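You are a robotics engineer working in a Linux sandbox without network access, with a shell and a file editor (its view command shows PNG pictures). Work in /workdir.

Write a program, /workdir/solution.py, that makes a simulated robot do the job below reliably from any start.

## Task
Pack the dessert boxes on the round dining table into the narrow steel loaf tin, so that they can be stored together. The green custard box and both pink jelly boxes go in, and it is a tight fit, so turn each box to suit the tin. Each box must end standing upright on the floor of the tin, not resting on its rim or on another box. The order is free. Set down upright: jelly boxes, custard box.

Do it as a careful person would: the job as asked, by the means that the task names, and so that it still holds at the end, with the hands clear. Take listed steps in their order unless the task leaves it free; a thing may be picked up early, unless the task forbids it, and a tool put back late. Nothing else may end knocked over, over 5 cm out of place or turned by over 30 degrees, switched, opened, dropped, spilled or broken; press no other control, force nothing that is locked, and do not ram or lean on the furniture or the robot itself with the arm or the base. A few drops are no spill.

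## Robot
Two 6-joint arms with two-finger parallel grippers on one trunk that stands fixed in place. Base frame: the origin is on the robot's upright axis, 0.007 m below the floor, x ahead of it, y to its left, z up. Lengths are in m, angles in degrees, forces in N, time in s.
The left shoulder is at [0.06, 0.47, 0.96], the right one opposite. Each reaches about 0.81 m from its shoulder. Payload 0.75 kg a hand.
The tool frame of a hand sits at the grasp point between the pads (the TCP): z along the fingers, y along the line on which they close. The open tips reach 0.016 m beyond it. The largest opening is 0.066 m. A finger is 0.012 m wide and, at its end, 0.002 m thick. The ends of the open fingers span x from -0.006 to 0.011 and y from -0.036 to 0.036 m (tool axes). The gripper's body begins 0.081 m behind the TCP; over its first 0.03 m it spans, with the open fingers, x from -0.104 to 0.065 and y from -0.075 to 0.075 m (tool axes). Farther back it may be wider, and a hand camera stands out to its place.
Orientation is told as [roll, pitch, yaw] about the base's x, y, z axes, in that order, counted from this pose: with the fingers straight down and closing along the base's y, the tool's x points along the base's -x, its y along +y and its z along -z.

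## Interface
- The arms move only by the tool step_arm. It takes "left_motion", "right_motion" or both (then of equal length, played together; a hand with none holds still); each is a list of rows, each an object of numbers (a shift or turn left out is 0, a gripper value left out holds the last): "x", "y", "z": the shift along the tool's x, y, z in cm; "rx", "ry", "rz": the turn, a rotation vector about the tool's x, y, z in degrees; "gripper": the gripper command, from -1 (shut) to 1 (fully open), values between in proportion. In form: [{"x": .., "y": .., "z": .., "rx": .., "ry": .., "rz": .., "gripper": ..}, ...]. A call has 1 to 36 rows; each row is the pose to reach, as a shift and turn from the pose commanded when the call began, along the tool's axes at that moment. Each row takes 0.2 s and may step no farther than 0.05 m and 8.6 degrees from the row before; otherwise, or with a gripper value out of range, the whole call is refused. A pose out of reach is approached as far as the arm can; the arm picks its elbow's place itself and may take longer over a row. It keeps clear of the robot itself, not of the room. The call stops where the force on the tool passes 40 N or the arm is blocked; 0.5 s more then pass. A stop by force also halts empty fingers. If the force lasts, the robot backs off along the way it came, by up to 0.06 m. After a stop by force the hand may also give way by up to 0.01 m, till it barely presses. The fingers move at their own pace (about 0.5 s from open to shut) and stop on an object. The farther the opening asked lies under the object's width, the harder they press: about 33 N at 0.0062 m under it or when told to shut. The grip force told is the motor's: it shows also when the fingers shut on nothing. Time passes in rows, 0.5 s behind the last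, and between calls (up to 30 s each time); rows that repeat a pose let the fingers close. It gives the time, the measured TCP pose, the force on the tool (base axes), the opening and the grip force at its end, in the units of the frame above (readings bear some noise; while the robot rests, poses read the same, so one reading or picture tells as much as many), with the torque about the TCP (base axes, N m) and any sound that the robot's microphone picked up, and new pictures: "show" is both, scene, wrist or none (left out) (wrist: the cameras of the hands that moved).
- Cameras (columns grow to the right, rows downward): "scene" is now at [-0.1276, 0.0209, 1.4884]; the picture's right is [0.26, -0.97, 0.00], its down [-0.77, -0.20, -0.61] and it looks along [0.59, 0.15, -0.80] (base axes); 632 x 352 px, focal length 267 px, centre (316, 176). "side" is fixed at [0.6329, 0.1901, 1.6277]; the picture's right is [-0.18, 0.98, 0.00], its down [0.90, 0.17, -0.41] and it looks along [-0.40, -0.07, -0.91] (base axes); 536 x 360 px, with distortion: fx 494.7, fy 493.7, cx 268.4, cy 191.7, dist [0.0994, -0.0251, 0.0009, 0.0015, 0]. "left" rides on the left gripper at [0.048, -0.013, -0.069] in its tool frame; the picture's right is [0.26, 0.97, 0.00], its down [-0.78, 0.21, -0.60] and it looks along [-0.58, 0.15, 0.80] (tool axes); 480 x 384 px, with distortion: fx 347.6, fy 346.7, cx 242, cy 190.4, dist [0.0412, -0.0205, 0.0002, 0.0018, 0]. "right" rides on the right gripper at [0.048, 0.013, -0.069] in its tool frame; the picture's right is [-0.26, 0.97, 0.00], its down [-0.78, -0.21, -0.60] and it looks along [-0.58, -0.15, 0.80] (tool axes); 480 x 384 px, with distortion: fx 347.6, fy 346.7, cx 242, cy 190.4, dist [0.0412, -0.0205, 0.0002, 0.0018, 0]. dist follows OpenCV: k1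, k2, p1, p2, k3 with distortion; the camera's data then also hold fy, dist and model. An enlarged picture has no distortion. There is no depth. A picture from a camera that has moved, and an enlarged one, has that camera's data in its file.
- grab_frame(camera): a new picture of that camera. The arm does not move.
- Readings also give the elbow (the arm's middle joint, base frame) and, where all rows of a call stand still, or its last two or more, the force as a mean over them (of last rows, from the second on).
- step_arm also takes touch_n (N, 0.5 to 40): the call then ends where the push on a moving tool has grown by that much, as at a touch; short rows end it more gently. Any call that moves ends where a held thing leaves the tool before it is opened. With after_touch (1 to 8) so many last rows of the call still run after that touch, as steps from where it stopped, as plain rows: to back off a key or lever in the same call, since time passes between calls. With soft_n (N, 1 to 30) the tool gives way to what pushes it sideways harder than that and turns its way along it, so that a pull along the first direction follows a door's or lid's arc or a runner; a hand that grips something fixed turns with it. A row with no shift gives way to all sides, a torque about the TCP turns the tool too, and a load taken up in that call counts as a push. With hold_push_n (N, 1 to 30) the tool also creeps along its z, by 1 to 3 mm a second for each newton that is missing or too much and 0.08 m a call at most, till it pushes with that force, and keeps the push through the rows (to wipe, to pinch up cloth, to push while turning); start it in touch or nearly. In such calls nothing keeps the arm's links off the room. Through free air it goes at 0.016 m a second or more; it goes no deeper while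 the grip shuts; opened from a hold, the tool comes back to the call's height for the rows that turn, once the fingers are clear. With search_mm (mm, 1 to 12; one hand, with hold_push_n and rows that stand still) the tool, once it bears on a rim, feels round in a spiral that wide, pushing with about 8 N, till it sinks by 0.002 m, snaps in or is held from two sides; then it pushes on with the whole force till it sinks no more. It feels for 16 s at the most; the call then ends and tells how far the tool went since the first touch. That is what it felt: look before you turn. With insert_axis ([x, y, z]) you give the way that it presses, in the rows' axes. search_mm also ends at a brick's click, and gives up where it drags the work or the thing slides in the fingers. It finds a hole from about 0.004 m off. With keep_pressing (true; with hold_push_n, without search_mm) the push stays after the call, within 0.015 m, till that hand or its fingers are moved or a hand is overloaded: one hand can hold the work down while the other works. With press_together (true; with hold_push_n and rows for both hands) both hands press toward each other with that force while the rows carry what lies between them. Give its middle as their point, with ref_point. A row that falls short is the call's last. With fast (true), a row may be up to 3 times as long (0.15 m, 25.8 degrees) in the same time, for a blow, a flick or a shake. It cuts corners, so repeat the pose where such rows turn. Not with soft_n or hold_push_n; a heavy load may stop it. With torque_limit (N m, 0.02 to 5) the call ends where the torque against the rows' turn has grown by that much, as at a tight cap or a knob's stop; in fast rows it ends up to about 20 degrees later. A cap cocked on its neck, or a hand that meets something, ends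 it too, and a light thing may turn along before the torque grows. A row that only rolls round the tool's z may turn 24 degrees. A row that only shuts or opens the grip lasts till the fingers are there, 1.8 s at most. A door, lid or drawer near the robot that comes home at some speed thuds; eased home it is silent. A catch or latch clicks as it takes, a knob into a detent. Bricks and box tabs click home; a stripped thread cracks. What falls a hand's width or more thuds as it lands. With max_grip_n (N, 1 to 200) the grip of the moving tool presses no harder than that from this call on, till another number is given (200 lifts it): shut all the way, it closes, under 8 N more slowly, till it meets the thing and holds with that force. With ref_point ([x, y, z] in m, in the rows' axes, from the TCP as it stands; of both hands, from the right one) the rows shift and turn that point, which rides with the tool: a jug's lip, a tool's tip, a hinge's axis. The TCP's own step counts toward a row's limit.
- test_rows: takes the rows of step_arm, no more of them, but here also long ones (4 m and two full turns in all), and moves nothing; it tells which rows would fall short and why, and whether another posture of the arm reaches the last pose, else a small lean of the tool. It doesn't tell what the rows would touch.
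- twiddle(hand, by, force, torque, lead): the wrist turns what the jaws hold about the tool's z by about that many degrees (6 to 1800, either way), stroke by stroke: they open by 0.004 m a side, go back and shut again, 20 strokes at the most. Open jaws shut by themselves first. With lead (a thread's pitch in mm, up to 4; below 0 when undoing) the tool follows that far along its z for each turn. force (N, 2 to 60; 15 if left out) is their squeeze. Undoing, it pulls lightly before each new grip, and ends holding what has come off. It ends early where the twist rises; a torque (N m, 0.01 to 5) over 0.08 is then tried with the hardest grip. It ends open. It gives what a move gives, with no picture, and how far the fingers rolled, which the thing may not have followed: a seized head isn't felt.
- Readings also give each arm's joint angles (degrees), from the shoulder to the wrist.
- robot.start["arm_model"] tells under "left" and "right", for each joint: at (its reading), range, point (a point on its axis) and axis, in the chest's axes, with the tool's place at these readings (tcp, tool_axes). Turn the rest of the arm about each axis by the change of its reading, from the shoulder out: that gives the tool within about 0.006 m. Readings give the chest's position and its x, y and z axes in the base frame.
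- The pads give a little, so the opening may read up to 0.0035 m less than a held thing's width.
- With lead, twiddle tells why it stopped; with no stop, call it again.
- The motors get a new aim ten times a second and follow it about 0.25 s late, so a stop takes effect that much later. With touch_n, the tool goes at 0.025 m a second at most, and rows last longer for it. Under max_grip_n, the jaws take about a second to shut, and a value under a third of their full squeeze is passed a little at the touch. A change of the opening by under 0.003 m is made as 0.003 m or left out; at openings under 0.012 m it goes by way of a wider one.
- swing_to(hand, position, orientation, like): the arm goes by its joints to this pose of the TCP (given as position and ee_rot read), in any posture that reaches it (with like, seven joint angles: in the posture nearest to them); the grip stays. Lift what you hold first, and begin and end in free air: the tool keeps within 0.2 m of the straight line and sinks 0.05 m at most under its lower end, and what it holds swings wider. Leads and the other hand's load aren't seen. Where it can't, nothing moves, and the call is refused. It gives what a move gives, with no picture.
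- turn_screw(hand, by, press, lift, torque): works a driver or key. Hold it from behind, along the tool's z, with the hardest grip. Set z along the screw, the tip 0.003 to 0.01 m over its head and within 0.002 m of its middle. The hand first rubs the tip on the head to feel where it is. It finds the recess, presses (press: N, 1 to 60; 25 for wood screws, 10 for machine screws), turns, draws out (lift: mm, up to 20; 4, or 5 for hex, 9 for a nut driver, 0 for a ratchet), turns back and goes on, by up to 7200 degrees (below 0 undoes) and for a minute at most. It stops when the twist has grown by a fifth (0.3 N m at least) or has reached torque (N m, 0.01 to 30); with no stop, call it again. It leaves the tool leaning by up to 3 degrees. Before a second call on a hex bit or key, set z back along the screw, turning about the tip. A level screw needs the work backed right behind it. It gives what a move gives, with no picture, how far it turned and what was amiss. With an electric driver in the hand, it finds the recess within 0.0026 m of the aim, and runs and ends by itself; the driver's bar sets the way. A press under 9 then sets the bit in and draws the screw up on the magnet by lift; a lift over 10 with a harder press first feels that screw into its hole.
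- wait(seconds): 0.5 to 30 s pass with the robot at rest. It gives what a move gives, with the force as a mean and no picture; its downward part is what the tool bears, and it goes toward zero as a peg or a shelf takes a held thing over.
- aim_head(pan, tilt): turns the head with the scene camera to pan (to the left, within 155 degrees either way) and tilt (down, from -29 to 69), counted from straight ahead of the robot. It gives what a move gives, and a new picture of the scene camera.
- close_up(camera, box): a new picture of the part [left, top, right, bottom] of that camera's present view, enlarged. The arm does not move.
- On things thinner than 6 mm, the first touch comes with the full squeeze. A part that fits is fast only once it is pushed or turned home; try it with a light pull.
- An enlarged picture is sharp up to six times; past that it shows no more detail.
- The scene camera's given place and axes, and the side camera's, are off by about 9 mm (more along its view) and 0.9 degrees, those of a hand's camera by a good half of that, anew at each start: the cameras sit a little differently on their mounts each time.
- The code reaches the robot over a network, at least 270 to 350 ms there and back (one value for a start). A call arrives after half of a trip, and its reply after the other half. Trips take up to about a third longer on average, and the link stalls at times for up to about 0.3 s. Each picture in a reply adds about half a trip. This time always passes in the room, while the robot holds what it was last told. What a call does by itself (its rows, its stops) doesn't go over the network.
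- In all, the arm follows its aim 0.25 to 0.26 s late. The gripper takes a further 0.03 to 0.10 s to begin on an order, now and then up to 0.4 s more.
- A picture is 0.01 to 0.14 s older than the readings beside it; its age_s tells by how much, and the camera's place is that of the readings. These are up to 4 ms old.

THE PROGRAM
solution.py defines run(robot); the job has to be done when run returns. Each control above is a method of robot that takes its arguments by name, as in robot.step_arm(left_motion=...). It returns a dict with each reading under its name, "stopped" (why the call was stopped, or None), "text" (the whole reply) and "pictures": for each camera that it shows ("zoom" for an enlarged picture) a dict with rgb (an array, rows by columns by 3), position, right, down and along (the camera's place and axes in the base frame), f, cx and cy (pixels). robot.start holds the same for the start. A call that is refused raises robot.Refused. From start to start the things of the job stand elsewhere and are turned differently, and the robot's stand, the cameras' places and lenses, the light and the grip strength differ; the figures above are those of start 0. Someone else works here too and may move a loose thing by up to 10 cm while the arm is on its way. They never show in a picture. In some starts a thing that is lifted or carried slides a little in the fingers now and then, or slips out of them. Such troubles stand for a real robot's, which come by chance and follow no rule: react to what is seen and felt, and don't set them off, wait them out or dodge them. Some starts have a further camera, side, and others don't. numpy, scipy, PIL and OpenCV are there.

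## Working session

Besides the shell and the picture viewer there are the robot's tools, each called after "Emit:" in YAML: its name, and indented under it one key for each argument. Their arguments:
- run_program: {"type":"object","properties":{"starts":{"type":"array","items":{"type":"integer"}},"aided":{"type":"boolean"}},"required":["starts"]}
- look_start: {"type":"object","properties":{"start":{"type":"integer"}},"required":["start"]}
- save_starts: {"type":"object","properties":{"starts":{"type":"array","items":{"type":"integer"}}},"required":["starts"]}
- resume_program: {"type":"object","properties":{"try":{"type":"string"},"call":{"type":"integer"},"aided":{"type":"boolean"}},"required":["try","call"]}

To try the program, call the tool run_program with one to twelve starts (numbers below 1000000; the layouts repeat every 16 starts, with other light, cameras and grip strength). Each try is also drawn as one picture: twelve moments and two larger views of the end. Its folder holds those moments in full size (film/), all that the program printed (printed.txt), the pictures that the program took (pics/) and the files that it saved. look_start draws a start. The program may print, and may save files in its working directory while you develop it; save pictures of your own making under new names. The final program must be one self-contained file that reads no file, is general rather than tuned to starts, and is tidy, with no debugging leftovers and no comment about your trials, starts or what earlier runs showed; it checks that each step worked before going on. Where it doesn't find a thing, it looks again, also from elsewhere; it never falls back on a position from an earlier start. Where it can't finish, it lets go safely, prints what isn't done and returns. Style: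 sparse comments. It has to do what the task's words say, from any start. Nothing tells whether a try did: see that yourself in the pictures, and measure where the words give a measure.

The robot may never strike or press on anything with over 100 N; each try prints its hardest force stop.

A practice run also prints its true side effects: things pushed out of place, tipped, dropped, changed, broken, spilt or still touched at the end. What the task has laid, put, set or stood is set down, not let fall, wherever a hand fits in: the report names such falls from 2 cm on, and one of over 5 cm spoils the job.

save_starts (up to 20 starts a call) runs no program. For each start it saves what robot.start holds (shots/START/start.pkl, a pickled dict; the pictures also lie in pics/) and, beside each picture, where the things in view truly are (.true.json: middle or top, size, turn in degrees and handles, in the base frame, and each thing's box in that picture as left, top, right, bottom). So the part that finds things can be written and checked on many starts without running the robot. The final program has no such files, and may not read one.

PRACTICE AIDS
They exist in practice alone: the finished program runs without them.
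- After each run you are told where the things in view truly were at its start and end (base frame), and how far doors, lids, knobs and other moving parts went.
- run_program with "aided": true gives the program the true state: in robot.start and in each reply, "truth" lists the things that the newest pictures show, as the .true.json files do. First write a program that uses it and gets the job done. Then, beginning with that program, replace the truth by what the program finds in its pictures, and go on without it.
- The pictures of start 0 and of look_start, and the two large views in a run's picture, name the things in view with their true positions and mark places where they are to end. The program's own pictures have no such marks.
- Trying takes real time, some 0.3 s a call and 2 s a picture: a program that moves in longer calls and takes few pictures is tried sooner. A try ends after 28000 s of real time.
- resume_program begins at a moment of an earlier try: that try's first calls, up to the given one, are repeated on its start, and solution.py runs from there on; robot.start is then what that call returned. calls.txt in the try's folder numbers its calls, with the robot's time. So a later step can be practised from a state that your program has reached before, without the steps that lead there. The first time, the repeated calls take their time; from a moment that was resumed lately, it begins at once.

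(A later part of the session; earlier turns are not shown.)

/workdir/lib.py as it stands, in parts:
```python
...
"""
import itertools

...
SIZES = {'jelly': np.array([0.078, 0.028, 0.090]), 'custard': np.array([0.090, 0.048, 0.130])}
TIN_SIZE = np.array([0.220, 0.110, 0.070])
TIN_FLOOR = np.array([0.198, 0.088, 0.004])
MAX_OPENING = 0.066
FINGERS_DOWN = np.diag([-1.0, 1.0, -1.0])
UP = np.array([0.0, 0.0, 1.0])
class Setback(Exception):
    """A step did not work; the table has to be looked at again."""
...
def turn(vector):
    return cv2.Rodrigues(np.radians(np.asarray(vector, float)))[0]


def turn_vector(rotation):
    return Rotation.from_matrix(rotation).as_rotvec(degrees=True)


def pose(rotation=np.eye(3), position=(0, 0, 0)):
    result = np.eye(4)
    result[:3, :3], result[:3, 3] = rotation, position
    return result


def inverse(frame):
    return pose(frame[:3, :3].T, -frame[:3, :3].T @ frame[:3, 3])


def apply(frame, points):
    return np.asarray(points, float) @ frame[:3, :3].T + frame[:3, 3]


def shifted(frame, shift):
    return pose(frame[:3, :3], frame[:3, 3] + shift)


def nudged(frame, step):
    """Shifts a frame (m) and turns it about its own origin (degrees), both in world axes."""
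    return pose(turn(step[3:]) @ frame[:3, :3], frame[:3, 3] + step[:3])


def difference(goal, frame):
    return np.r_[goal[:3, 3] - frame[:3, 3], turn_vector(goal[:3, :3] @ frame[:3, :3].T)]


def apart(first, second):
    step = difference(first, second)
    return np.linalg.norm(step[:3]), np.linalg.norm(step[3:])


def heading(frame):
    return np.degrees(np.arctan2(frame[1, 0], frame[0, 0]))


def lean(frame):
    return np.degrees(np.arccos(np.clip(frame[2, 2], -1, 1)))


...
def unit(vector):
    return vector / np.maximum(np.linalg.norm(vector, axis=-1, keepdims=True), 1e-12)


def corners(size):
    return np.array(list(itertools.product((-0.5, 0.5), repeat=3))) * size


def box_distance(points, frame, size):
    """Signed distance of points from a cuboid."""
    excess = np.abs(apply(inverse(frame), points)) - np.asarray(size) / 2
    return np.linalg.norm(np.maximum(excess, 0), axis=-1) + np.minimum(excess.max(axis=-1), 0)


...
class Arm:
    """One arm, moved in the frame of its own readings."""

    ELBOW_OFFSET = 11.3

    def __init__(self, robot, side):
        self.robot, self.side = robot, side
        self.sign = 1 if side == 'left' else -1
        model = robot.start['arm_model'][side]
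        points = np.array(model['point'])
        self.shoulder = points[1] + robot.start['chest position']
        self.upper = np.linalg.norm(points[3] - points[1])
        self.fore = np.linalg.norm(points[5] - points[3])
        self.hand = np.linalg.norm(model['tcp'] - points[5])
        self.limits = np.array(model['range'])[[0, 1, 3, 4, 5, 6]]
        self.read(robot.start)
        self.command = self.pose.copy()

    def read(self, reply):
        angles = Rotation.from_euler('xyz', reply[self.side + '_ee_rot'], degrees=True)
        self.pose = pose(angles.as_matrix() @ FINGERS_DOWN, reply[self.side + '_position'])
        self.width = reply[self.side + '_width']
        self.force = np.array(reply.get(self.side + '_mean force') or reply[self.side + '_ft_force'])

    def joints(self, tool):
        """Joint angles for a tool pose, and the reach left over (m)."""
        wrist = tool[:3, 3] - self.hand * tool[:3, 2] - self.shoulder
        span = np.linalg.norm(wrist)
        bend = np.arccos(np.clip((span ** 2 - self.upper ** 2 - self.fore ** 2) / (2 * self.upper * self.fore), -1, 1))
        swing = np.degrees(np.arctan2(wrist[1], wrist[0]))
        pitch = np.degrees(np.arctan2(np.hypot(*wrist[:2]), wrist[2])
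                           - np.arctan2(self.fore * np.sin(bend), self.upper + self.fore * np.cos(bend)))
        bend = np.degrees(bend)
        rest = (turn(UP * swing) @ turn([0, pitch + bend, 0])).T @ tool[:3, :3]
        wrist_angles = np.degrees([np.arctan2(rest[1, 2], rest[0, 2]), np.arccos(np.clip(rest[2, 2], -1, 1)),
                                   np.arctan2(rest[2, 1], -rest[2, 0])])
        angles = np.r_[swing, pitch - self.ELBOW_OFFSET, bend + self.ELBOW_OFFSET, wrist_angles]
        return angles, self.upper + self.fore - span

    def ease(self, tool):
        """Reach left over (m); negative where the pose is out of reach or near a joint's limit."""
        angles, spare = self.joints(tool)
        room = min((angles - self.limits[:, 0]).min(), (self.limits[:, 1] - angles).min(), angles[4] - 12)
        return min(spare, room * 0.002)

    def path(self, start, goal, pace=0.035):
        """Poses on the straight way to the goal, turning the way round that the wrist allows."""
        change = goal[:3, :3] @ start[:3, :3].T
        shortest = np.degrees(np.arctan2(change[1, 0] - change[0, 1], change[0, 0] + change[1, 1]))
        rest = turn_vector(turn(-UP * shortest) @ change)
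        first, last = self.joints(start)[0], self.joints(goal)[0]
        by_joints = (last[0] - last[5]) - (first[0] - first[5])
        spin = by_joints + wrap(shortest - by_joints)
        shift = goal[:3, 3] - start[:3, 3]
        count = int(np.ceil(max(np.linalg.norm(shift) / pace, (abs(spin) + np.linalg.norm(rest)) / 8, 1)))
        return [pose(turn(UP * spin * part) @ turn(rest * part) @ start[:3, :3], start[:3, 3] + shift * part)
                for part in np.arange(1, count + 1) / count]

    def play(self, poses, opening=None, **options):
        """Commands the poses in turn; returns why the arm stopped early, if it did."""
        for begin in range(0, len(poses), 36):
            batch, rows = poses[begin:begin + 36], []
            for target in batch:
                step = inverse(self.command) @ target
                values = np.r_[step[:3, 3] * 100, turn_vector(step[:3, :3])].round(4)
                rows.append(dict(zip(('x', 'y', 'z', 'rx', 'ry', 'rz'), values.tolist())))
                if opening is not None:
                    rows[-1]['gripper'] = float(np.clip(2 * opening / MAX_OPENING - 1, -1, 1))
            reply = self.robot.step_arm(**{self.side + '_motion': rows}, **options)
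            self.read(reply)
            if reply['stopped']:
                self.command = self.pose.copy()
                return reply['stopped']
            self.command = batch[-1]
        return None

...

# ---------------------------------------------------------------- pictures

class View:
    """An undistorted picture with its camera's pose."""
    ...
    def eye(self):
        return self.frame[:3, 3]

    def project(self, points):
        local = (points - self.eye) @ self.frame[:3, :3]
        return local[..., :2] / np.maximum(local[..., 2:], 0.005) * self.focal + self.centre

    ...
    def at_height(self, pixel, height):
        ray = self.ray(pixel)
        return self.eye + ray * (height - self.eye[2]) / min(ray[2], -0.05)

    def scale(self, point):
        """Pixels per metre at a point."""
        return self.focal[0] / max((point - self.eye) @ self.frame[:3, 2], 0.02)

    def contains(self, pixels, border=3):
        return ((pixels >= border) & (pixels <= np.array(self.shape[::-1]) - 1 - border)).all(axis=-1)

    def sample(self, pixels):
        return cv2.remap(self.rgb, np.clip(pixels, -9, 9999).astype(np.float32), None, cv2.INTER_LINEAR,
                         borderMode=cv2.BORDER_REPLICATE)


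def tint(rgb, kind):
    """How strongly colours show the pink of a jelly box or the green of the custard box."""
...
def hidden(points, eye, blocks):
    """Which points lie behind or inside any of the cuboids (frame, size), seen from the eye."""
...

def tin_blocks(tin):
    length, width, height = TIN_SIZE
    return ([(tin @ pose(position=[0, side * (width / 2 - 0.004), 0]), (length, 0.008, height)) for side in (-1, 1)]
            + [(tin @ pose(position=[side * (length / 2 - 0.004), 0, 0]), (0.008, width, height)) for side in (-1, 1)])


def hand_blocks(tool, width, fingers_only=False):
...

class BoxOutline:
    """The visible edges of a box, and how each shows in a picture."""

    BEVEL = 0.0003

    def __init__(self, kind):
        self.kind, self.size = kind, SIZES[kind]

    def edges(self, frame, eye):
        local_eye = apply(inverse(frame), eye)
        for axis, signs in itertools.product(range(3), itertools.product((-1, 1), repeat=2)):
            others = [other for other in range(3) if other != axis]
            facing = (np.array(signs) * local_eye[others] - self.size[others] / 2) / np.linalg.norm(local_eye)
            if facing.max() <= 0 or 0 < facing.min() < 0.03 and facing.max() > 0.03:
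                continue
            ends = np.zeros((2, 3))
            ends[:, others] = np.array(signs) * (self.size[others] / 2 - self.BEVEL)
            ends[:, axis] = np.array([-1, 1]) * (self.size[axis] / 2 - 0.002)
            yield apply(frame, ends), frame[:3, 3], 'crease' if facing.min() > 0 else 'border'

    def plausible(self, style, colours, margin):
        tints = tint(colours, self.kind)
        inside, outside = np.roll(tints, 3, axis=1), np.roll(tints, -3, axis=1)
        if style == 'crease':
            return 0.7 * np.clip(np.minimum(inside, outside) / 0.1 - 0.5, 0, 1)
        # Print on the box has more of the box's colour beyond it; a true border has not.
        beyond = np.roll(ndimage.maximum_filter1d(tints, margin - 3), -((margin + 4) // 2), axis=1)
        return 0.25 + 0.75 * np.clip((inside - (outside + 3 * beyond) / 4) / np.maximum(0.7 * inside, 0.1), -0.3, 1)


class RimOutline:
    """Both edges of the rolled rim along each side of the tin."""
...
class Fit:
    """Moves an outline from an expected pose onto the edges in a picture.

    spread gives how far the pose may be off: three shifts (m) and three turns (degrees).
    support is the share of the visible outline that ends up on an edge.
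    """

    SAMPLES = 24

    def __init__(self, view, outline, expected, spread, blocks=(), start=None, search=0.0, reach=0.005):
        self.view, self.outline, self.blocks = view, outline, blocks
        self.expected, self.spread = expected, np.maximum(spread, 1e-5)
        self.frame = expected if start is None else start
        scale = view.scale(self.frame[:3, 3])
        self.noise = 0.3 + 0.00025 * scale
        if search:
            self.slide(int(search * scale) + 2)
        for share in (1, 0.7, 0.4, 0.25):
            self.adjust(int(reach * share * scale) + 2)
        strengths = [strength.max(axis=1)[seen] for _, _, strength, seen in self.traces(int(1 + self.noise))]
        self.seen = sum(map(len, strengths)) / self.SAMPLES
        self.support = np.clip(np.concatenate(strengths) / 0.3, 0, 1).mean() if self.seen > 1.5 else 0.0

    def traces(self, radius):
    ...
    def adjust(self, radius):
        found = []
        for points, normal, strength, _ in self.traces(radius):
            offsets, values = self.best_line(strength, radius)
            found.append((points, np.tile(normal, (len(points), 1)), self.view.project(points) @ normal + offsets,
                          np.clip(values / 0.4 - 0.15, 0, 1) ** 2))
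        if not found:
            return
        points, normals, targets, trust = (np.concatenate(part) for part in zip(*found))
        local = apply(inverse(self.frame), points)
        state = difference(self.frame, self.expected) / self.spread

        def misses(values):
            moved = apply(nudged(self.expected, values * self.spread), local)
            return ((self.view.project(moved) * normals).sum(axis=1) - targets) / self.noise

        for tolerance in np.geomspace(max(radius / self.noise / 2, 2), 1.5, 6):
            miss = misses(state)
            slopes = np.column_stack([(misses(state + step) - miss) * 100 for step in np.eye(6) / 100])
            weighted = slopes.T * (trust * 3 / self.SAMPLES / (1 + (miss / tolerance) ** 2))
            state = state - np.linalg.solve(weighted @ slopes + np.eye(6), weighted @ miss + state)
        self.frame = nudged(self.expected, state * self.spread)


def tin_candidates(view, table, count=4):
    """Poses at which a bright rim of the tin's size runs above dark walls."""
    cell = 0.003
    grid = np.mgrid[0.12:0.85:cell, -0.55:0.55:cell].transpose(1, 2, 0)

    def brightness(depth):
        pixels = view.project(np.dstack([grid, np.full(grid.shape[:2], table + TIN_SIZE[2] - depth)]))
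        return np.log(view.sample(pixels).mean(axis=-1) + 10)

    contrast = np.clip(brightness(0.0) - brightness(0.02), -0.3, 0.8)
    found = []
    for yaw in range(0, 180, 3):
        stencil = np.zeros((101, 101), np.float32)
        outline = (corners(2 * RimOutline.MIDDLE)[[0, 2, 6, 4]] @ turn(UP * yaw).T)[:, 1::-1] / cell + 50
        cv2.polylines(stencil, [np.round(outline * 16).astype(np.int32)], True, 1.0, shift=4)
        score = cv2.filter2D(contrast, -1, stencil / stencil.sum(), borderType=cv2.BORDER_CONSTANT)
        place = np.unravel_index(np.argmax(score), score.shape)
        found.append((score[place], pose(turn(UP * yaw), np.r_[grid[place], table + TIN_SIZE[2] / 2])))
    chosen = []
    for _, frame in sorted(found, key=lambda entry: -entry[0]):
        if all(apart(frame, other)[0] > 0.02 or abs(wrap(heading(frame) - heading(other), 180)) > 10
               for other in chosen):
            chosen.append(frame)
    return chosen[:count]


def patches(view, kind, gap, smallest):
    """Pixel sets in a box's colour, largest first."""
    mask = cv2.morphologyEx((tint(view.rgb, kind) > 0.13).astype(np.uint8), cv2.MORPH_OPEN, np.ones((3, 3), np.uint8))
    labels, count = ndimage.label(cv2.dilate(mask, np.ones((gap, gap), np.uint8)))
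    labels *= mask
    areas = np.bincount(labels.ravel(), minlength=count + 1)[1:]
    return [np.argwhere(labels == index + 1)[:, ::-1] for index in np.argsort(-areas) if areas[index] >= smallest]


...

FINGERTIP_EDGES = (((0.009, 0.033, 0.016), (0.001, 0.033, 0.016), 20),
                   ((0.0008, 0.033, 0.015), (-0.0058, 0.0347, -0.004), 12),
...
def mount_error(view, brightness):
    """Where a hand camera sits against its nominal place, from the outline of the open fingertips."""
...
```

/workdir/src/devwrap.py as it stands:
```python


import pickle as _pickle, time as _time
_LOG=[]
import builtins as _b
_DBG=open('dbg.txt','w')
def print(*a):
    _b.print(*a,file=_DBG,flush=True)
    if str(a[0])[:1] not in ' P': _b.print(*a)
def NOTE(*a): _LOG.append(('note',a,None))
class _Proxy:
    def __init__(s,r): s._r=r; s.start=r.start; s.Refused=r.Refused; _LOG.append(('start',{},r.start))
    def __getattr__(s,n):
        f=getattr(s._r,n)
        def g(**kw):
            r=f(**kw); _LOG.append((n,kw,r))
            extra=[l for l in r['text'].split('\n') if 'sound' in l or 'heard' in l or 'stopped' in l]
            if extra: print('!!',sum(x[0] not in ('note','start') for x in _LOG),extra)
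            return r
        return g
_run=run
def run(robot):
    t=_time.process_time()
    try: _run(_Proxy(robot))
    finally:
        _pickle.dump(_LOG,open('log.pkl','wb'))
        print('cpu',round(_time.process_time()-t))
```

View /workdir/pics/a.png

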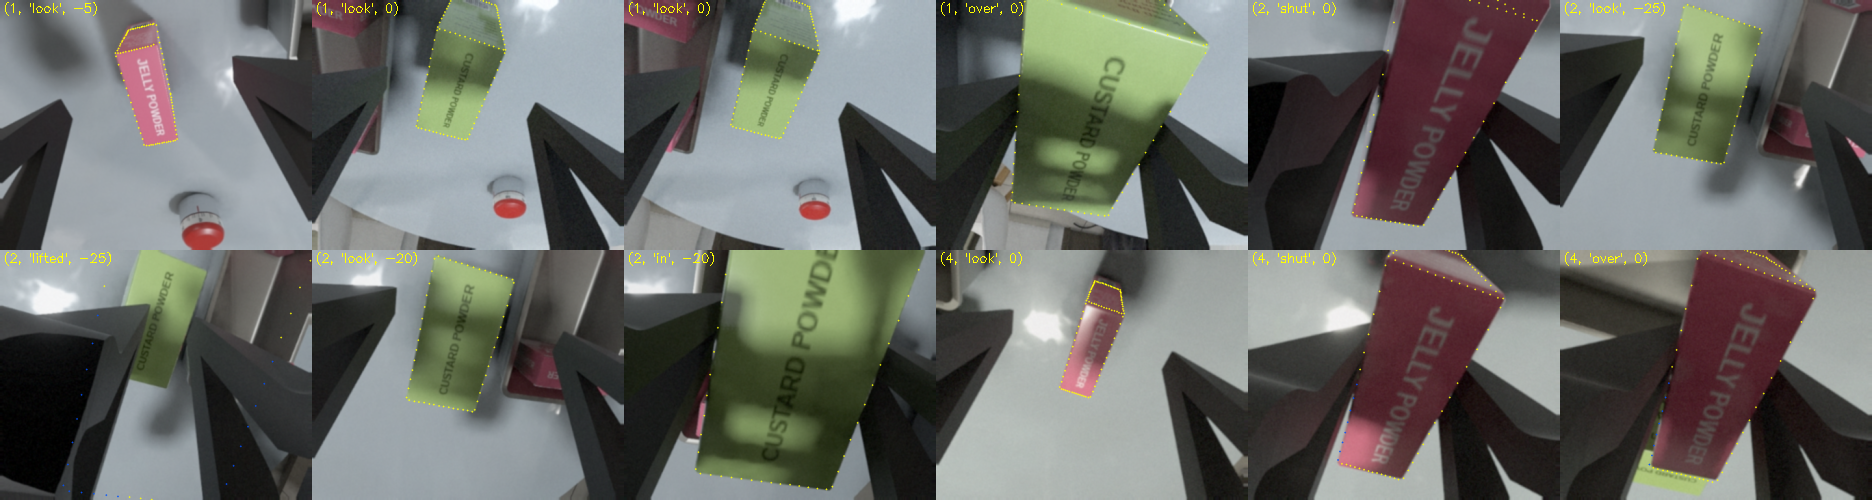

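```bash
cd /workdir; python3 - <<'E'
s=open('src/vision.py').read()
a=s.index('    spread gives how far'); b=s.index('        scale = view.scale(self.frame[:3, 3])\n        self.noise')
s=s[:a]+'''    spread gives how far the pose may be off: three shifts (m) and three turns (degrees) about the pivot.
    seen counts the edges in view, and support is the share of them that the picture bears out.
    """

    SAMPLES = 24

    def __init__(self, view, outline, expected, spread, blocks=(), start=None, pivot=None, search=0.0, reach=0.005):
        self.view, self.outline, self.blocks = view, outline, blocks
        self.spread = np.maximum(spread, 1e-5)
        self.pivot = pose(position=expected[:3, 3] if pivot is None else pivot)
        self.from_pivot = inverse(self.pivot) @ expected
        self.frame = expected if start is None else start
'''+s[b:]
s=s.replace("if self.seen > 1.5 else 0.0\n","""if self.seen > 1.1 else 0.0
        self.merit = self.support - 0.003 * (self.state() ** 2).sum()

    def state(self):
        return difference(self.frame @ inverse(self.from_pivot), self.pivot) / self.spread

    def frame_at(self, state):
        return nudged(self.pivot, state * self.spread) @ self.from_pivot
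""")
s=s.replace("state = difference(self.frame, self.expected) / self.spread","state = self.state()")
s=s.replace("apply(nudged(self.expected, values * self.spread), local)","apply(self.frame_at(values), local)").replace("self.frame = nudged(self.expected, state * self.spread)","self.frame = self.frame_at(state)")
s=s.replace("def tin_candidates(","""def best_fit(view, outline, expected, spread, starts, **options):
    return max((Fit(view, outline, expected, spread, start=start, **options) for start in starts),
               key=lambda fit: fit.merit)


def tin_candidates(""")
a=s.index('def patches'); b=s.index('FINGERTIP_EDGES = ')
s=s[:a]+'''def silhouette(view, blocks):
    mask = np.zeros(view.shape, np.uint8)
    for frame, size in blocks:
        pixels = np.clip(view.project(apply(frame, corners(size))), -9999, 9999)
        cv2.fillConvexPoly(mask, cv2.convexHull(np.round(pixels).astype(np.int32)), 1)
    return mask > 0


def patches(view, kind, gap, smallest, without=()):
    """Pixel sets in a box's colour outside the given cuboids, largest first."""
    mask = ((tint(view.rgb, kind) > 0.13) & ~silhouette(view, without)).astype(np.uint8)
    mask = cv2.morphologyEx(mask, cv2.MORPH_OPEN, np.ones((3, 3), np.uint8))
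    labels, count = ndimage.label(cv2.dilate(mask, np.ones((gap, gap), np.uint8)))
    labels *= mask
    areas = np.bincount(labels.ravel(), minlength=count + 1)[1:]
    return [np.argwhere(labels == index + 1)[:, ::-1] for index in np.argsort(-areas) if areas[index] >= smallest]


def colour_share(view, kind, frame, blocks=()):
    """The share of a box's visible bulk that has the box's colour; None where little of it is in view."""
    points = apply(frame, lattice(0.8 * SIZES[kind], 0.012))
    pixels = view.project(points)
    seen = view.contains(pixels) & ~hidden(points, view.eye, blocks)
    return (tint(view.sample(pixels[None, seen]), kind) > 0.1).mean() if seen.mean() > 0.1 else None


def wrap_patch(view, kind, patch, start, spread):
    """The pose near start whose silhouette wraps a coloured patch, which may be partly hidden."""
    angles = np.radians(np.arange(0, 360, 10))
    directions = np.array([np.cos(angles), np.sin(angles)])
    extent = (cv2.convexHull(patch.astype(np.int32))[:, 0] @ directions).max(axis=0)
    points = corners(SIZES[kind])

    def misses(state):
        miss = (view.project(apply(nudged(start, state * spread), points)) @ directions).max(axis=0) - extent
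        miss /= 0.002 * view.scale(start[:3, 3])
        return np.r_[np.where(miss > 0, np.sqrt(np.log1p(miss ** 2)), miss), state]

    return nudged(start, optimize.least_squares(misses, np.zeros(6), method='lm', max_nfev=300, ftol=1e-4).x * spread)


'''+s[b:]
# shapes move to the geometry section
a=s.index('def tin_blocks'); b=s.index('class BoxOutline'); shapes=s[a:b]; s=s[:a]+s[b:]
shapes=shapes.replace("(width / 2 - 0.004)","width / 2").replace("(length / 2 - 0.004)","length / 2").replace("length, width, height = TIN_SIZE\n","length, width, height = TIN_SIZE + [0, 0, 0.005]\n")
open('src/vision.py','w').write(s)
c=open('src/core.py').read()
c=c.replace("def box_distance",'''def lattice(size, spacing):
    axes = [np.linspace(-length / 2, length / 2, int(np.ceil(length / spacing)) + 1) for length in size]
    return np.stack(np.meshgrid(*axes), axis=-1).reshape(-1, 3)


def box_distance''')
c+='''def clearance(points, blocks):
    return min((box_distance(points, frame, size).min() for frame, size in blocks), default=1.0)


'''+shapes+'''@functools.lru_cache
def hand_points(width):
    return np.vstack([apply(frame, lattice(size, 0.027)) for frame, size in hand_blocks(np.eye(4), width)])


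'''
c=c.replace("import itertools","import functools\nimport itertools")
open('src/core.py','w').write(c)

s=open('src/arm.py').read()
s=s.replace("    ELBOW_OFFSET = 11.3\n","""    ELBOW_OFFSET = 11.3
    # Degrees by which friction lets each joint trail its command.
    FRICTION = np.array([0.05, 0.9, 0.25, 0.0, 0.12, 0.0])
""")
s=s.replace("""        self.command = self.pose.copy()

    def read""","""        self.command = self.pose.copy()
        self.slack = np.zeros(6)
        self.bias = np.zeros(6)
        first = View(robot.start['pictures'].get(side) or robot.grab_frame(camera=side)['pictures'][side])
        self.nominal_mount = self.mount = inverse(self.pose) @ first.frame
        self.backdrop = np.zeros(first.shape, np.float32)
        self.calibrate(first)

    def calibrate(self, view):
        \"\"\"Finds the camera's true place on the hand from the fingertips, which stay dark in all pictures.\"\"\"
        if self.width > MAX_OPENING - 0.001:
            self.backdrop = np.maximum(self.backdrop, view.rgb.max(axis=-1))
            view.frame = self.nominal_mount
            shift, contrast = mount_error(view, self.backdrop)
            if contrast > 0.45:
                self.mount = shifted(self.nominal_mount, shift)
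        view.frame = self.pose @ self.mount

    def look(self):
        view = View(self.robot.grab_frame(camera=self.side)['pictures'][self.side])
        self.pose = view.frame @ inverse(self.nominal_mount)
        view.frame = self.pose @ self.mount
        return view

    @property
    def seen_pose(self):
        \"\"\"The tool's pose as the head camera would tell it.\"\"\"
        return nudged(self.pose, self.bias)

    def reading_for(self, seen_pose):
        return nudged(seen_pose, -self.bias)

    def read""")
s=s.replace("    def ease(self","""    def tool_at(self, angles):
        swing = turn(UP * angles[0])
        forearm = swing @ turn([0, angles[1] + angles[2], 0])
        tool = forearm @ turn(UP * angles[3]) @ turn([0, angles[4], 0]) @ turn(UP * angles[5])
        elbow = self.shoulder + self.upper * swing @ turn([0, angles[1] + self.ELBOW_OFFSET, 0]) @ UP
        return pose(tool, elbow + self.fore * forearm[:, 2] + self.hand * tool[:, 2])

    def within_reach(self, tool, spare=0.006):
        \"\"\"The pose, drawn level toward the shoulder as far as needed.\"\"\"
        for _ in range(100):
            if self.joints(tool)[1] >= spare:
                break
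            inward = (self.shoulder - tool[:3, 3] + self.hand * tool[:3, 2]) * [1, 1, 0]
            tool = shifted(tool, 0.002 * unit(inward))
        return tool

    def ease(self""")
s=s.replace("def path(self, start, goal, pace=0.035)","def path(self, start, goal, pace)")
s=s[:s.index("    def play(")]+'''    def play(self, commands, opening=None, **options):
        """Commands the poses in turn; raises Setback where the arm is stopped."""
        poses = [self.command]
        for command in commands:
            poses += self.path(poses[-1], self.within_reach(command, 0.001), 0.048, 8.4)
        for begin in range(1, len(poses), 36):
            batch, rows = poses[begin:begin + 36], []
            for target in batch:
                step = inverse(self.command) @ target
                values = np.r_[step[:3, 3] * 100, turn_vector(step[:3, :3])].round(4)
                rows.append(dict(zip(('x', 'y', 'z', 'rx', 'ry', 'rz'), values.tolist())))
                if opening is not None:
                    rows[-1]['gripper'] = float(np.clip(2 * opening / MAX_OPENING - 1, -1, 1))
            try:
                reply = self.robot.step_arm(**{self.side + '_motion': rows}, **options)
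            except self.robot.Refused as refusal:
                raise Setback(f'a move was refused: {refusal}') from refusal
            self.read(reply)
            if reply['stopped']:
                self.command, self.slack = self.pose.copy(), np.zeros(6)
                raise Setback(reply['stopped'])
            self.command = batch[-1]

    def move(self, *goals, pace=0.03, gain=1.0, **options):
        """Goes through the goals, leading the command by as much as the arm will trail it."""
        lead = difference(self.command, self.pose)
        poses = [self.pose]
        for goal in goals:
            poses += self.path(poses[-1], nudged(goal, (gain - 1) * difference(goal, poses[-1])), pace, 7.0)
        angles = [self.joints(tool)[0] for tool in poses]
        slack, commands = self.slack, []
        for before, after in zip(angles, angles[1:]):
            slack = np.clip(slack + 6 * (after - before), -self.FRICTION, self.FRICTION)
            commands.append(nudged(self.tool_at(after + slack - self.slack), lead))
        self.slack = slack
        self.play(commands + commands[-1:], **options)

    def settle(self, goal, within=0.0015, pace=0.015):
        for gain in (1.0, 1.0, 0.7, 0.7):
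            distance, angle = apart(goal, self.pose)
            if distance < within and angle < 0.7:
                return
            self.move(goal, pace=pace, gain=gain)
        if apart(goal, self.pose)[0] > within + 0.006:
            raise Setback(f'the {self.side} hand does not get to its place')

    def set_opening(self, opening, **options):
        self.play([self.command], opening, **options)


'''
s=s.replace("def path(self, start, goal, pace)","def path(self, start, goal, pace, turn_pace)").replace("(abs(spin) + np.linalg.norm(rest)) / 8, 1)","np.hypot(spin, np.linalg.norm(rest)) / turn_pace, 1)")
open('src/arm.py','w').write(s)
E
cat > src/table.py <<'E'
# ---------------------------------------------------------------- the table

class Box:
    def __init__(self, kind, frame):
        self.kind, self.size, self.frame = kind, SIZES[kind], frame

    def block(self, margin=0.0):
        return self.frame, self.size + 2 * margin

    @property
    def upright(self):
        return lean(self.frame) < 10


class Table:
    """What the head camera shows of the tin and the boxes, in that camera's own version of the base frame."""

    COUNTS = {'custard': 1, 'jelly': 2}
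    USUAL_HEIGHT = 0.75

    def __init__(self, robot):
        self.robot = robot
        self.camera = self.wide = self.tin = None
        self.height = self.USUAL_HEIGHT
        self.boxes = []

    def aim(self, pan, tilt):
        self.camera = View(self.robot.aim_head(pan=pan, tilt=tilt)['pictures']['scene'])

    def zoom(self, point, radius):
        limit = np.array(self.camera.shape[::-1])
        half = np.minimum(radius * self.camera.scale(point) * limit / limit[1], limit / 2)
        middle = np.clip(self.camera.project(point), half, limit - half)
        box = np.round(np.r_[middle - half, middle + half]).astype(int).tolist()
        return View(self.robot.close_up(camera='scene', box=box)['pictures']['zoom'])

    def survey(self, cover=(), held=None):
        """Finds the tin and the boxes anew; cover lists what stands in the way."""
        self.wide = self.zoom(np.array([0.42, 0.04, self.height + 0.04]), 0.3)
        cover = list(cover) + ([held.block(0.004)] if held else [])
        self.find_tin(cover)
        earlier, self.boxes = self.boxes, [held] if held else []
        for kind, count in self.COUNTS.items():
            ruled_out = [held.block(0.03)] if held and held.kind == kind else []
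            for _ in range(count + 3):
                same = [box.block(0.004) for box in self.boxes if box.kind == kind]
                spots = [self.wide.at_height(patch.mean(axis=0), self.height + SIZES[kind][2] / 2)
                         for patch in patches(self.wide, kind, 5, 50, same + ruled_out)]
                spots = [spot for spot in spots if 0.12 < spot[0] < 0.9 and abs(spot[1]) < 0.65]
                if len(same) == count or not spots:
                    break
                box = self.find_box(kind, spots[0], cover, same + ruled_out, earlier)
                if box:
                    self.boxes.append(box)
                else:
                    ruled_out.append((pose(position=spots[0]), np.full(3, 0.07)))

    def fit_tin(self, view, guess, cover, search=0.012):
        spread = [0.03, 0.03, 0.03 if self.tin is None else 0, 0, 0, 5]
        return Fit(view, RimOutline(), guess, spread, cover, search=search, reach=0.008)

    def find_tin(self, cover):
        guesses = tin_candidates(self.wide, self.height, 6) + ([] if self.tin is None else [self.tin])
        rough = sorted((self.fit_tin(self.wide, guess, cover) for guess in guesses),
                       key=lambda fit: -fit.support * np.sqrt(fit.seen))
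        for guess in rough[:3]:
            fit = self.fit_tin(self.zoom(guess.frame[:3, 3] + UP * 0.03, 0.115), guess.frame, cover)
            debug('tin', fit.frame, fit.support, fit.seen)
            if fit.support > 0.66 and fit.seen > 3:
                self.tin, self.height = fit.frame, fit.frame[2, 3] - TIN_SIZE[2] / 2
                return
        raise Setback('the tin is not to be seen')

    def find_box(self, kind, spot, cover, without, earlier):
        view = self.zoom(spot, 0.11)
        found = patches(view, kind, 9, 300, without)
        if not found:
            return None
        patch = min(found, key=lambda pixels: np.linalg.norm(pixels.mean(axis=0) - view.project(spot)))
        cover = cover + tin_blocks(self.tin) + [box.block() for box in self.boxes]

        def refined(frame):
            fit = Fit(view, BoxOutline(kind), frame, [0.02, 0.02, 0.003, 0.5, 0.5, 8], cover, search=0.025)
            stray = np.mean(~silhouette(view, [(fit.frame, SIZES[kind] + 0.003)])[patch[:, 1], patch[:, 0]])
            return fit.support - min(stray, 0.2), fit.frame

        def resting_on(face):
            middle = self.height + 0.002 + np.abs(face[2]) @ SIZES[kind] / 2
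            centre = view.at_height((patch.min(axis=0) + patch.max(axis=0)) / 2, middle)
            starts = [pose(turn(UP * yaw) @ face, centre) for yaw in range(0, 180, 12)]
            return [refined(wrap_patch(view, kind, patch, start, [0.05, 0.05, 0, 0, 0, 1])) for start in starts]

        fits = resting_on(np.eye(3))
        fits += [refined(box.frame) for box in earlier
                 if box.kind == kind and self.stands(box) and np.linalg.norm(box.frame[:3, 3] - spot) < 0.06]
        if max(merit for merit, _ in fits) < 0.88:
            fits += [(merit - 0.05, frame) for face in ([0, 90, 0], [90, 0, 0]) for merit, frame in resting_on(turn(face))]
        merit, frame = max(fits, key=lambda entry: entry[0])
        debug('box', kind, frame, merit, lean(frame))
        return Box(kind, frame) if merit > 0.5 and (colour_share(view, kind, frame, cover) or 0) > 0.45 else None

    def stands(self, box):
        return box.upright and abs(box.frame[2, 3] - box.size[2] / 2 - self.height) < 0.015

    def footprint(self, box):
        """The box's corners in the tin's frame."""
        return apply(inverse(self.tin) @ box.frame, corners(box.size))[:, :2]

    def in_tin(self, box):
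        return self.stands(box) and (np.abs(self.footprint(box)) < TIN_SIZE[:2] / 2).all()

    def obstacles(self, but=None):
        return tin_blocks(self.tin) + [box.block() for box in self.boxes if box is not but]

    def is_bare(self, spot, radius):
        """Whether the picture shows nothing but table top around a spot."""
        def shades(centre, half):
            points = lattice([2 * half, 2 * half, 0], 0.01) + np.r_[centre[:2], self.height]
            points = points[~hidden(points, self.wide.eye, self.obstacles())]
            return np.log(self.wide.sample(self.wide.project(points)[None])[0] + 10) if len(points) else np.zeros((1, 3))

        excess = shades(spot, radius) - np.median(shades(self.tin[:3, 3], 0.2), axis=0)
        return np.mean((np.ptp(excess, axis=1) < 0.13) & (excess.mean(axis=1) > -0.6)) > 0.93


E
cat > src/task.py <<'E'
# ---------------------------------------------------------------- planning

def hold_for(size, flip, tilt, depth):
    """The tool's pose on a box: fingers on its broad faces, leaning about the line on which they close."""
    return pose(turn(UP * flip) @ FINGERS_DOWN @ turn([0, -tilt, 0]), [0, 0, size[2] / 2 - depth])


class Planner:
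    """Chooses the arm, the hold and the place for a box."""

    GRIPS = list(itertools.product((0, 180), range(-70, 36, 5), (0.018, 0.003)))
    ROBOT_STAND = pose(position=[-0.15, 0, 0.82]), (0.6, 1.4, 0.19)

    def __init__(self, table, arms):
        self.table, self.arms = table, arms

    def slot(self, box, end):
        """A box's place in the tin: across one end (+1 or -1), or lengthwise between the others (0)."""
        table = self.table
        along = end * (TIN_FLOOR[0] / 2 - box.size[1] / 2 - 0.012)
        if end == 0:
            spans = [table.footprint(other)[:, 0] for other in table.boxes if other is not box and table.in_tin(other)]
            low = max([span.max() for span in spans if span.mean() < 0], default=-0.06)
            high = min([span.min() for span in spans if span.mean() > 0], default=0.06)
            along = (low + high) / 2
        return table.tin @ pose(turn(UP * 90 * abs(end)), [along, 0, (box.size[2] - TIN_SIZE[2]) / 2 + TIN_FLOOR[2]])

    def is_free(self, box, frame, margin):
        others = [other.block() for other in self.table.boxes if other is not box]
        return clearance(apply(frame, lattice(box.size, 0.015)), others) > margin

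    def costs(self, box, frame, watched=False):
        """How awkward each workable (arm, grip) is for a box standing at frame."""
        result = {}
        obstacles = self.table.obstacles(box) + [self.ROBOT_STAND]
        lift = UP * (0.092 if box.kind == 'jelly' else 0.115)
        opening = round(box.size[1] + 0.014, 3)
        for arm, grip in itertools.product(self.arms, self.GRIPS):
            tool = frame @ hold_for(box.size, *grip)
            reading = arm.reading_for(tool)
            ease = min(arm.ease(reading), arm.ease(shifted(reading, lift)))
            if ease < 0.004:
                continue
            room = clearance(apply(tool, hand_points(opening)), obstacles)
            if room < 0.003:
                continue
            cost = (((grip[1] + 5) / (30 if grip[1] < 0 else 20)) ** 2 + (max(0.03 - ease, 0) / 0.011) ** 2
                    + abs(arm.joints(reading)[0][5]) / 200 + 100 * max(0.012 - room, 0) + 150 * (0.018 - grip[2]))
            if watched:
                foot = apply(shifted(frame, lift), lattice(box.size * [1, 1, 0], 0.015) - UP * box.size[2] * 0.4)
                cost += 5 * (hidden(foot, self.table.camera.eye, hand_blocks(shifted(tool, lift), opening)).mean() > 0.9)
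            result[arm, grip] = cost
        return result

    def transfers(self, source, picks, targets):
        """All ways (cost, arm, grip, end, frame) from a source to one of the targets."""
        return [(cost + places[key] + apart(source, frame)[1] / 90 + 3 * apart(source, frame)[0], *key, end, frame)
                for end, frame, places in targets for key, cost in picks.items() if key in places]

    def resting_places(self, box):
        table = self.table
        for x, y in itertools.product(np.arange(0.26, 0.51, 0.04), np.arange(-0.2, 0.21, 0.04)):
            if table.is_bare(np.array([x, y]), 0.05):
                for yaw in (0, 45, -45, 90, -90):
                    frame = pose(turn(UP * (heading(box.frame) + yaw)), [x, y, table.height + box.size[2] / 2])
                    if clearance(apply(frame, lattice(box.size, 0.015)), table.obstacles(box)) > 0.03:
                        yield frame

    def plan(self, box):
        """The best way into the tin; where that is too awkward, to a spot from which it is easier."""
        targets = []
        for end in (1, -1) if box.kind == 'jelly' else (0,):
            if self.is_free(box, self.slot(box, end), 0.003):
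                for flip in (0, 180):
                    frame = self.slot(box, end) @ pose(turn(UP * flip))
                    targets.append((end, frame, self.costs(box, frame, watched=True)))
        picks = self.costs(box, box.frame)
        ways = self.transfers(box.frame, picks, targets)
        if picks and targets and min((way[0] for way in ways), default=np.inf) > 8:
            for frame in self.resting_places(box):
                costs = self.costs(box, frame)
                onward = min((way[0] for way in self.transfers(frame, costs, targets)), default=np.inf)
                if onward < 8:
                    ways += [(way[0] + onward + 3, *way[1:])
                             for way in self.transfers(box.frame, picks, [(None, frame, costs)])]
        return min(ways, key=lambda way: way[0], default=None)


# ---------------------------------------------------------------- handling

def overhead(arm, table, tool):
    """The pose, raised till the whole hand is above everything on the table."""
    lowest = apply(tool, hand_points(MAX_OPENING))[:, 2].min() + arm.bias[2]
    return arm.within_reach(shifted(tool, UP * max(table.height + 0.175 - lowest, 0)))


def park(arm, table, outward=0.0):
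    home = pose(FINGERS_DOWN, arm.shoulder + [0.22, arm.sign * outward, 0.1])
    arm.move(overhead(arm, table, arm.pose), home, pace=0.04)
    if arm.width < MAX_OPENING - 0.001:
        arm.set_opening(MAX_OPENING)


class Transfer:
    """Takes one box to its slot in the tin (end as in Planner.slot) or to a spot on the table (end None)."""

    GRIP_FORCE = 15

    def __init__(self, planner, box, arm, grip, end, target):
        self.planner, self.table, self.box, self.arm = planner, planner.table, box, arm
        self.grip, self.end, self.target = grip, end, target
        self.outline = BoxOutline(box.kind)
        self.source = box.frame
        self.in_hand = None

    def run(self):
        try:
            self.grasp()
            self.carry()
            self.line_up()
            self.set_down()
        except Setback:
            self.give_back()
            raise
        finally:
            self.withdraw()

    def reading_for(self, frame):
        """The arm's reading at which the held box is at frame."""
        return self.arm.reading_for(frame @ inverse(self.in_hand))

    def held_frame(self):
        return self.arm.seen_pose @ self.in_hand

    def cover(self):
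        return hand_blocks(self.arm.seen_pose, self.arm.width)

    def track(self, view, expected, spread, steps):
        """The box in a hand picture, near where it is expected."""
        arm = self.arm
        starts = [shifted(expected, step) for step in steps]
        return best_fit(view, self.outline, expected, spread, starts, pivot=arm.pose[:3, 3], search=0.006, reach=0.005,
                        blocks=hand_blocks(arm.pose, arm.width + 0.003, fingers_only=True))

    def sight(self):
        """Looks at the box from above and returns its pose in the arm's frame."""
        arm, box = self.arm, self.box
        flip, tilt, _ = self.grip
        seen = box.frame @ hold_for(box.size, flip, min(tilt, 5), -0.02) @ pose(position=[0.042, 0, -0.062])
        while clearance(apply(seen, hand_points(MAX_OPENING)), self.table.obstacles()) < 0.03:
            seen = shifted(seen, UP * 0.01)
        lookout = arm.within_reach(arm.reading_for(seen))
        arm.move(overhead(arm, self.table, lookout), lookout, pace=0.035, opening=MAX_OPENING)
        view = arm.look()
        arm.calibrate(view)
        expected = shifted(box.frame, -arm.bias[:3])
        top = apply(expected, UP * box.size[2] / 2)
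        spread = [0.03, 0.03, 0.015, 3, 3, 4]
        starts = [shifted(expected, UP * rise) for rise in (-0.025, -0.012, 0, 0.012, 0.025)]
        starts += [wrap_patch(view, box.kind, patch, expected, spread) for patch in patches(view, box.kind, 5, 600)[:2]]
        fit = best_fit(view, self.outline, expected, spread, starts, pivot=top, search=0.03, reach=0.008,
                       blocks=hand_blocks(arm.pose, arm.width, fingers_only=True))
        debug('sight', difference(fit.frame, expected), fit.support, fit.seen)
        if fit.support < 0.7 or np.linalg.norm(apply(fit.frame, UP * box.size[2] / 2) - top) > 0.05:
            raise Setback(f'the {box.kind} box is not where it was')
        return fit.frame

    def grasp(self):
        arm, box = self.arm, self.box
        hold = hold_for(box.size, *self.grip)
        frame = self.sight()
        narrow = round(box.size[1] + 0.014, 3)
        roomy = clearance(apply(box.frame @ hold, hand_points(MAX_OPENING)), self.table.obstacles(box)) > 0.01
        clear = self.grip[2] + 0.03
        for rise, within in ((clear + 0.005, 0.004), (clear, 0.002), (0.0, 0.0015)):
            for _ in range(3):
                arm.settle(shifted(frame @ hold, UP * rise), within)
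                view = arm.look()
                fit = self.track(view, frame, [0.004, 0.004, 0.003, 1, 1, 1.5], [UP * 0, UP * 0.004, UP * -0.004])
                debug('approach', rise, difference(fit.frame @ hold, frame @ hold), fit.support, fit.seen)
                if fit.support < 0.55:
                    raise Setback(f'the {box.kind} box is not between the fingers')
                frame = fit.frame
                if apart(shifted(frame @ hold, UP * rise), arm.pose)[0] < 2 * within:
                    break
            if not roomy and arm.width > narrow + 0.003:
                arm.set_opening(narrow)
        in_hand = inverse(arm.pose) @ frame
        arm.bias = difference(box.frame @ inverse(in_hand), arm.pose)
        debug('bias', arm.bias)
        self.in_hand = in_hand
        arm.set_opening(0, max_grip_n=self.GRIP_FORCE)
        self.check_hold()

    def holding(self):
        return self.in_hand is not None and -0.005 < self.arm.width - self.box.size[1] < 0.006

    def check_hold(self):
        """Makes sure that the box is in the fingers, and sees how it sits there."""
        arm = self.arm
        view = arm.look()
        expected = arm.pose @ self.in_hand
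        fit = self.track(view, expected, [0.003, 0.003, 0.006, 2, 2, 2], [UP * -drop for drop in (0, 0.005, 0.01, 0.017)])
        debug('hold', difference(fit.frame, expected), fit.support, fit.seen, arm.width)
        if fit.support > 0.6:
            self.in_hand = inverse(arm.pose) @ fit.frame
        else:
            arm.play([arm.command])
        if not self.holding():
            raise Setback(f'the {self.box.kind} box is not in the fingers')
        self.box.frame = self.held_frame()

    def retarget(self):
        """Follows the tin where it has been moved."""
        if self.end is not None:
            ends = [end for end in {self.end, -self.end}
                    if self.planner.is_free(self.box, self.planner.slot(self.box, end), 0.002)]
            options = [(end, self.planner.slot(self.box, end) @ pose(turn(UP * flip))) for end in ends for flip in (0, 180)]
        else:
            room = clearance(apply(self.target, lattice(self.box.size, 0.015)), self.table.obstacles(self.box))
            options = [(None, self.target)] if room > 0.015 else []
        options = [(end, frame) for end, frame in options if self.arm.ease(self.reading_for(self.above(frame))) > 0.001]
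        if not options:
            raise Setback(f'the place for the {self.box.kind} box is taken or out of reach')
        self.end, self.target = min(options, key=lambda option: np.dot(apart(option[1], self.target), [1, 0.002]))

    def above(self, frame):
        """The pose from which the box is lowered to frame: just over whatever stands around it."""
        points = apply(frame, lattice(self.box.size, 0.015))
        tops = [apply(block[0], corners(block[1]))[:, 2].max() for block in self.table.obstacles(self.box)
                if clearance(points, [block]) < 0.025]
        return shifted(frame, UP * (max(tops, default=self.table.height + 0.01) + 0.018 - points[:, 2].min()))

    def route(self, goal):
        """Lifts the box till its way is clear, and carries it to the goal."""
        arm, start = self.arm, self.held_frame()
        points = np.vstack([apply(self.in_hand, lattice(self.box.size, 0.015)), hand_points(round(arm.width, 3))])
        for level in np.arange(max(start[2, 3], goal[2, 3]), self.table.height + 0.24, 0.005).tolist() or [start[2, 3]]:
            ends = [self.reading_for(shifted(frame, UP * (level - frame[2, 3]))) for frame in (start, goal)]
            swept = np.vstack([apply(nudged(tool, arm.bias), points) for tool in arm.path(*ends, 0.015, 8)])
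            if level - self.box.size[2] / 2 > self.table.height + 0.08 \
                    and clearance(swept, self.table.obstacles(self.box)) > 0.02:
                break
        if ends[0][2, 3] > arm.pose[2, 3] + 0.004:
            arm.settle(arm.within_reach(ends[0], 0.002), 0.005)
            self.check_hold()
        raised = [self.reading_for(shifted(frame, UP * (level - frame[2, 3]))) for frame in (self.held_frame(), goal)]
        arm.move(*(arm.within_reach(tool, 0.002) for tool in raised), pace=0.025)
        arm.settle(self.reading_for(goal), 0.003)

    def carry(self):
        self.table.survey(self.cover(), self.box)
        self.retarget()
        self.route(self.above(self.target))

    def line_up(self):
        """Steers the box over its slot, watching both with the head camera."""
        arm, table, box = self.arm, self.table, self.box
        for attempt in range(6):
            self.check_hold()
            view = table.zoom((table.tin[:3, 3] + box.frame[:3, 3]) / 2, 0.135)
            rim = table.fit_tin(view, table.tin, self.cover() + [other.block(0.003) for other in table.boxes], 0.006)
            debug('rim', difference(rim.frame, table.tin), rim.support, rim.seen)
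            if self.end is not None and (rim.support < 0.8 or apart(rim.frame, table.tin)[0] > 0.003):
                before = self.target
                table.survey(self.cover(), box)
                self.retarget()
                if np.dot(apart(before, self.target), [1, 0.001]) > 0.012:
                    self.route(self.above(self.target))
                    continue
            expected = self.held_frame()
            starts = [shifted(expected, [x, y, 0]) for x, y in itertools.product((0, -0.012, 0.012), repeat=2)]
            fit = best_fit(view, self.outline, expected, [0.008, 0.008, 0.0012, 1.3, 1.3, 1.0], starts,
                           pivot=arm.seen_pose[:3, 3], blocks=self.cover() + table.obstacles(box), search=0.01, reach=0.004)
            debug('held', difference(fit.frame, expected), fit.support, fit.seen, 'off', difference(fit.frame, self.above(self.target)))
            if fit.support < 0.6:
                continue
            arm.bias = difference(fit.frame @ inverse(self.in_hand), arm.pose)
            miss = difference(self.above(self.target), fit.frame)
            if np.linalg.norm(miss[:2]) < 0.002 + 0.0005 * attempt and np.linalg.norm(miss[3:]) < 1.5 + 0.5 * attempt:
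                return
            arm.settle(self.reading_for(self.above(self.target)))
        raise Setback(f'the {box.kind} box could not be lined up with its place')

    def set_down(self):
        """Lowers the box till it stands, and only then opens the fingers."""
        arm = self.arm

        def height():
            return self.held_frame()[2, 3] - self.target[2, 3]

        for stop in (0.04, 0.012):
            for rise in np.linspace(height(), stop, max(int(np.ceil((height() - stop) / 0.012)), 0) + 1)[1:]:
                for _ in range(2):
                    arm.move(self.reading_for(shifted(self.target, UP * rise)), pace=0.008)
                    debug('lower', rise, difference(self.held_frame(), shifted(self.target, UP * rise)), arm.force[2])
                    if height() < rise + 0.006:
                        break
                else:
                    raise Setback(f'the {self.box.kind} box meets something on its way down')
            self.check_hold()
        trail = [(arm.command, height())]
        while len(trail) < 4 or trail[-4][1] - trail[-1][1] > 0.0025:
            if height() < -0.02:
                raise Setback(f'the {self.box.kind} box finds no ground')
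            arm.play([shifted(arm.command, UP * -0.0025)] * 2)
            trail.append((arm.command, height()))
        debug('touch', *(level for _, level in trail), difference(self.held_frame(), self.target))
        arm.play([shifted(trail[-4][0], UP * 0.003)])
        if height() > 0.007:
            self.check_hold()
            if height() > 0.009:
                raise Setback(f'the {self.box.kind} box does not get down to the floor')
        self.release()

    def release(self):
        self.in_hand = None
        self.arm.set_opening(self.box.size[1] + 0.014)
        self.box.frame = self.target

    def give_back(self):
        """Stands a box that is still in the fingers on the table again."""
        arm, box, table = self.arm, self.box, self.table
        for _ in range(2):
            try:
                arm.play([arm.command])
                if not self.holding():
                    return
                box.frame = self.held_frame()
                if apart(box.frame, self.source)[0] < 0.008:
                    break
                vacant = clearance(apply(self.source, lattice(box.size, 0.015)), table.obstacles(box)) > 0.008
                spots = [self.source] if vacant else self.planner.resting_places(box)
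                self.target = max(spots, key=lambda spot: arm.ease(self.reading_for(spot)), default=self.source)
                self.route(self.above(self.target))
                self.set_down()
                return
            except Setback as setback:
                print(f'Putting the box back: {setback}')
        self.target = self.source
        self.release()

    def withdraw(self):
        arm = self.arm
        if arm.seen_pose[2, 3] < self.table.height + self.box.size[2] + 0.03:
            top = arm.within_reach(shifted(arm.pose, UP * 0.06), 0.002)
            arm.move(nudged(arm.pose, 0.25 * difference(top, arm.pose)), pace=0.008)
            debug('up', difference(arm.pose, top))
            arm.move(top, pace=0.015)
        park(arm, self.table)


# ---------------------------------------------------------------- the job

def still_to_pack(table):
    """The upright boxes that have to be moved, jelly boxes first."""
    waiting = [box for box in table.boxes if table.stands(box) and not table.in_tin(box)]
    if waiting:
        waiting += [box for box in table.boxes if box.kind == 'jelly' and table.in_tin(box)
                    and np.abs(table.footprint(box)[:, 0]).min() < SIZES['custard'][0] / 2 + 0.005]
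    return sorted(waiting, key=lambda box: (box.kind != 'jelly', not table.in_tin(box)))


def next_transfer(planner):
    for _, boxes in itertools.groupby(still_to_pack(planner.table), key=lambda box: box.kind):
        plans = [(plan, box) for box in boxes for plan in [planner.plan(box)] if plan]
        if plans:
            plan, box = min(plans, key=lambda entry: entry[0][0])
            debug('PLAN', box.kind, plan[0], plan[1].side, *plan[2], plan[3], plan[4])
            return Transfer(planner, box, *plan[1:])
    return None


def run(robot):
    table = Table(robot)
    arms = [Arm(robot, side) for side in ('left', 'right')]
    planner = Planner(table, arms)
    viewpoints = [(0, 52, 0.0), (12, 46, 0.1), (-12, 58, 0.1), (0, 52, 0.05)]
    fruitless, aimed = 0, None
    for remaining in reversed(range(16)):
        try:
            if aimed != viewpoints[fruitless]:
                pan, tilt, outward = viewpoints[fruitless]
                for arm in arms:
                    park(arm, table, outward)
                table.aim(pan, tilt)
                aimed = viewpoints[fruitless]
            fruitless += 1
            table.survey()
            if sum(map(table.in_tin, table.boxes)) == sum(Table.COUNTS.values()):
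                print('All three boxes stand in the tin.')
                return
            transfer = next_transfer(planner) if remaining else None
            if transfer:
                fruitless -= 1
                transfer.run()
        except Setback as setback:
            print(f'Looking again: {setback}')
        for arm, other in zip(arms, arms[::-1]):
            if not arm.bias[3:].any():
                arm.bias[:3] = other.bias[:3]
        if fruitless == len(viewpoints):
            break
    for kind, count in Table.COUNTS.items():
        packed = sum(table.in_tin(box) for box in table.boxes if box.kind == kind)
        if packed < count:
            print(f'Not done: {count - packed} {kind} box(es) not standing in the tin.')
E
cat >> src/devwrap.py <<'E'
def debug(*a):
    def f(x):
        if isinstance(x,np.ndarray):
            if x.shape==(4,4): return '<%.0f %.0f %.0f y%.1f>'%(*(x[:3,3]*1000),heading(x))
            if x.shape==(6,): return '[%.1f %.1f %.1f|%.1f %.1f %.1f]'%(*(x[:3]*1000),*x[3:])
        return '%.3g'%x if isinstance(x,(float,np.floating)) else str(x)
    NOTE(*a); print(' #%d'%sum(x[0] not in ('note','start') for x in _LOG),*map(f,a))
E
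cat > build.sh <<'E'
#!/bin/bash
# ./build.sh dev -> solution.py with logging; ./build.sh final -> clean file
cd /workdir; cat src/core.py src/vision.py src/arm.py src/table.py src/task.py > all.py
(cat all.py; echo; echo "def debug(*a): pass") > lib.py
if [ "$1" = final ]; then grep -v '^ *debug(' all.py > solution.py; else cat all.py src/devwrap.py > solution.py; fi
python3 -m py_compile solution.py && wc -l solution.py
E
chmod +x build.sh; ./build.sh dev
```

```text
1171 solution.py
```

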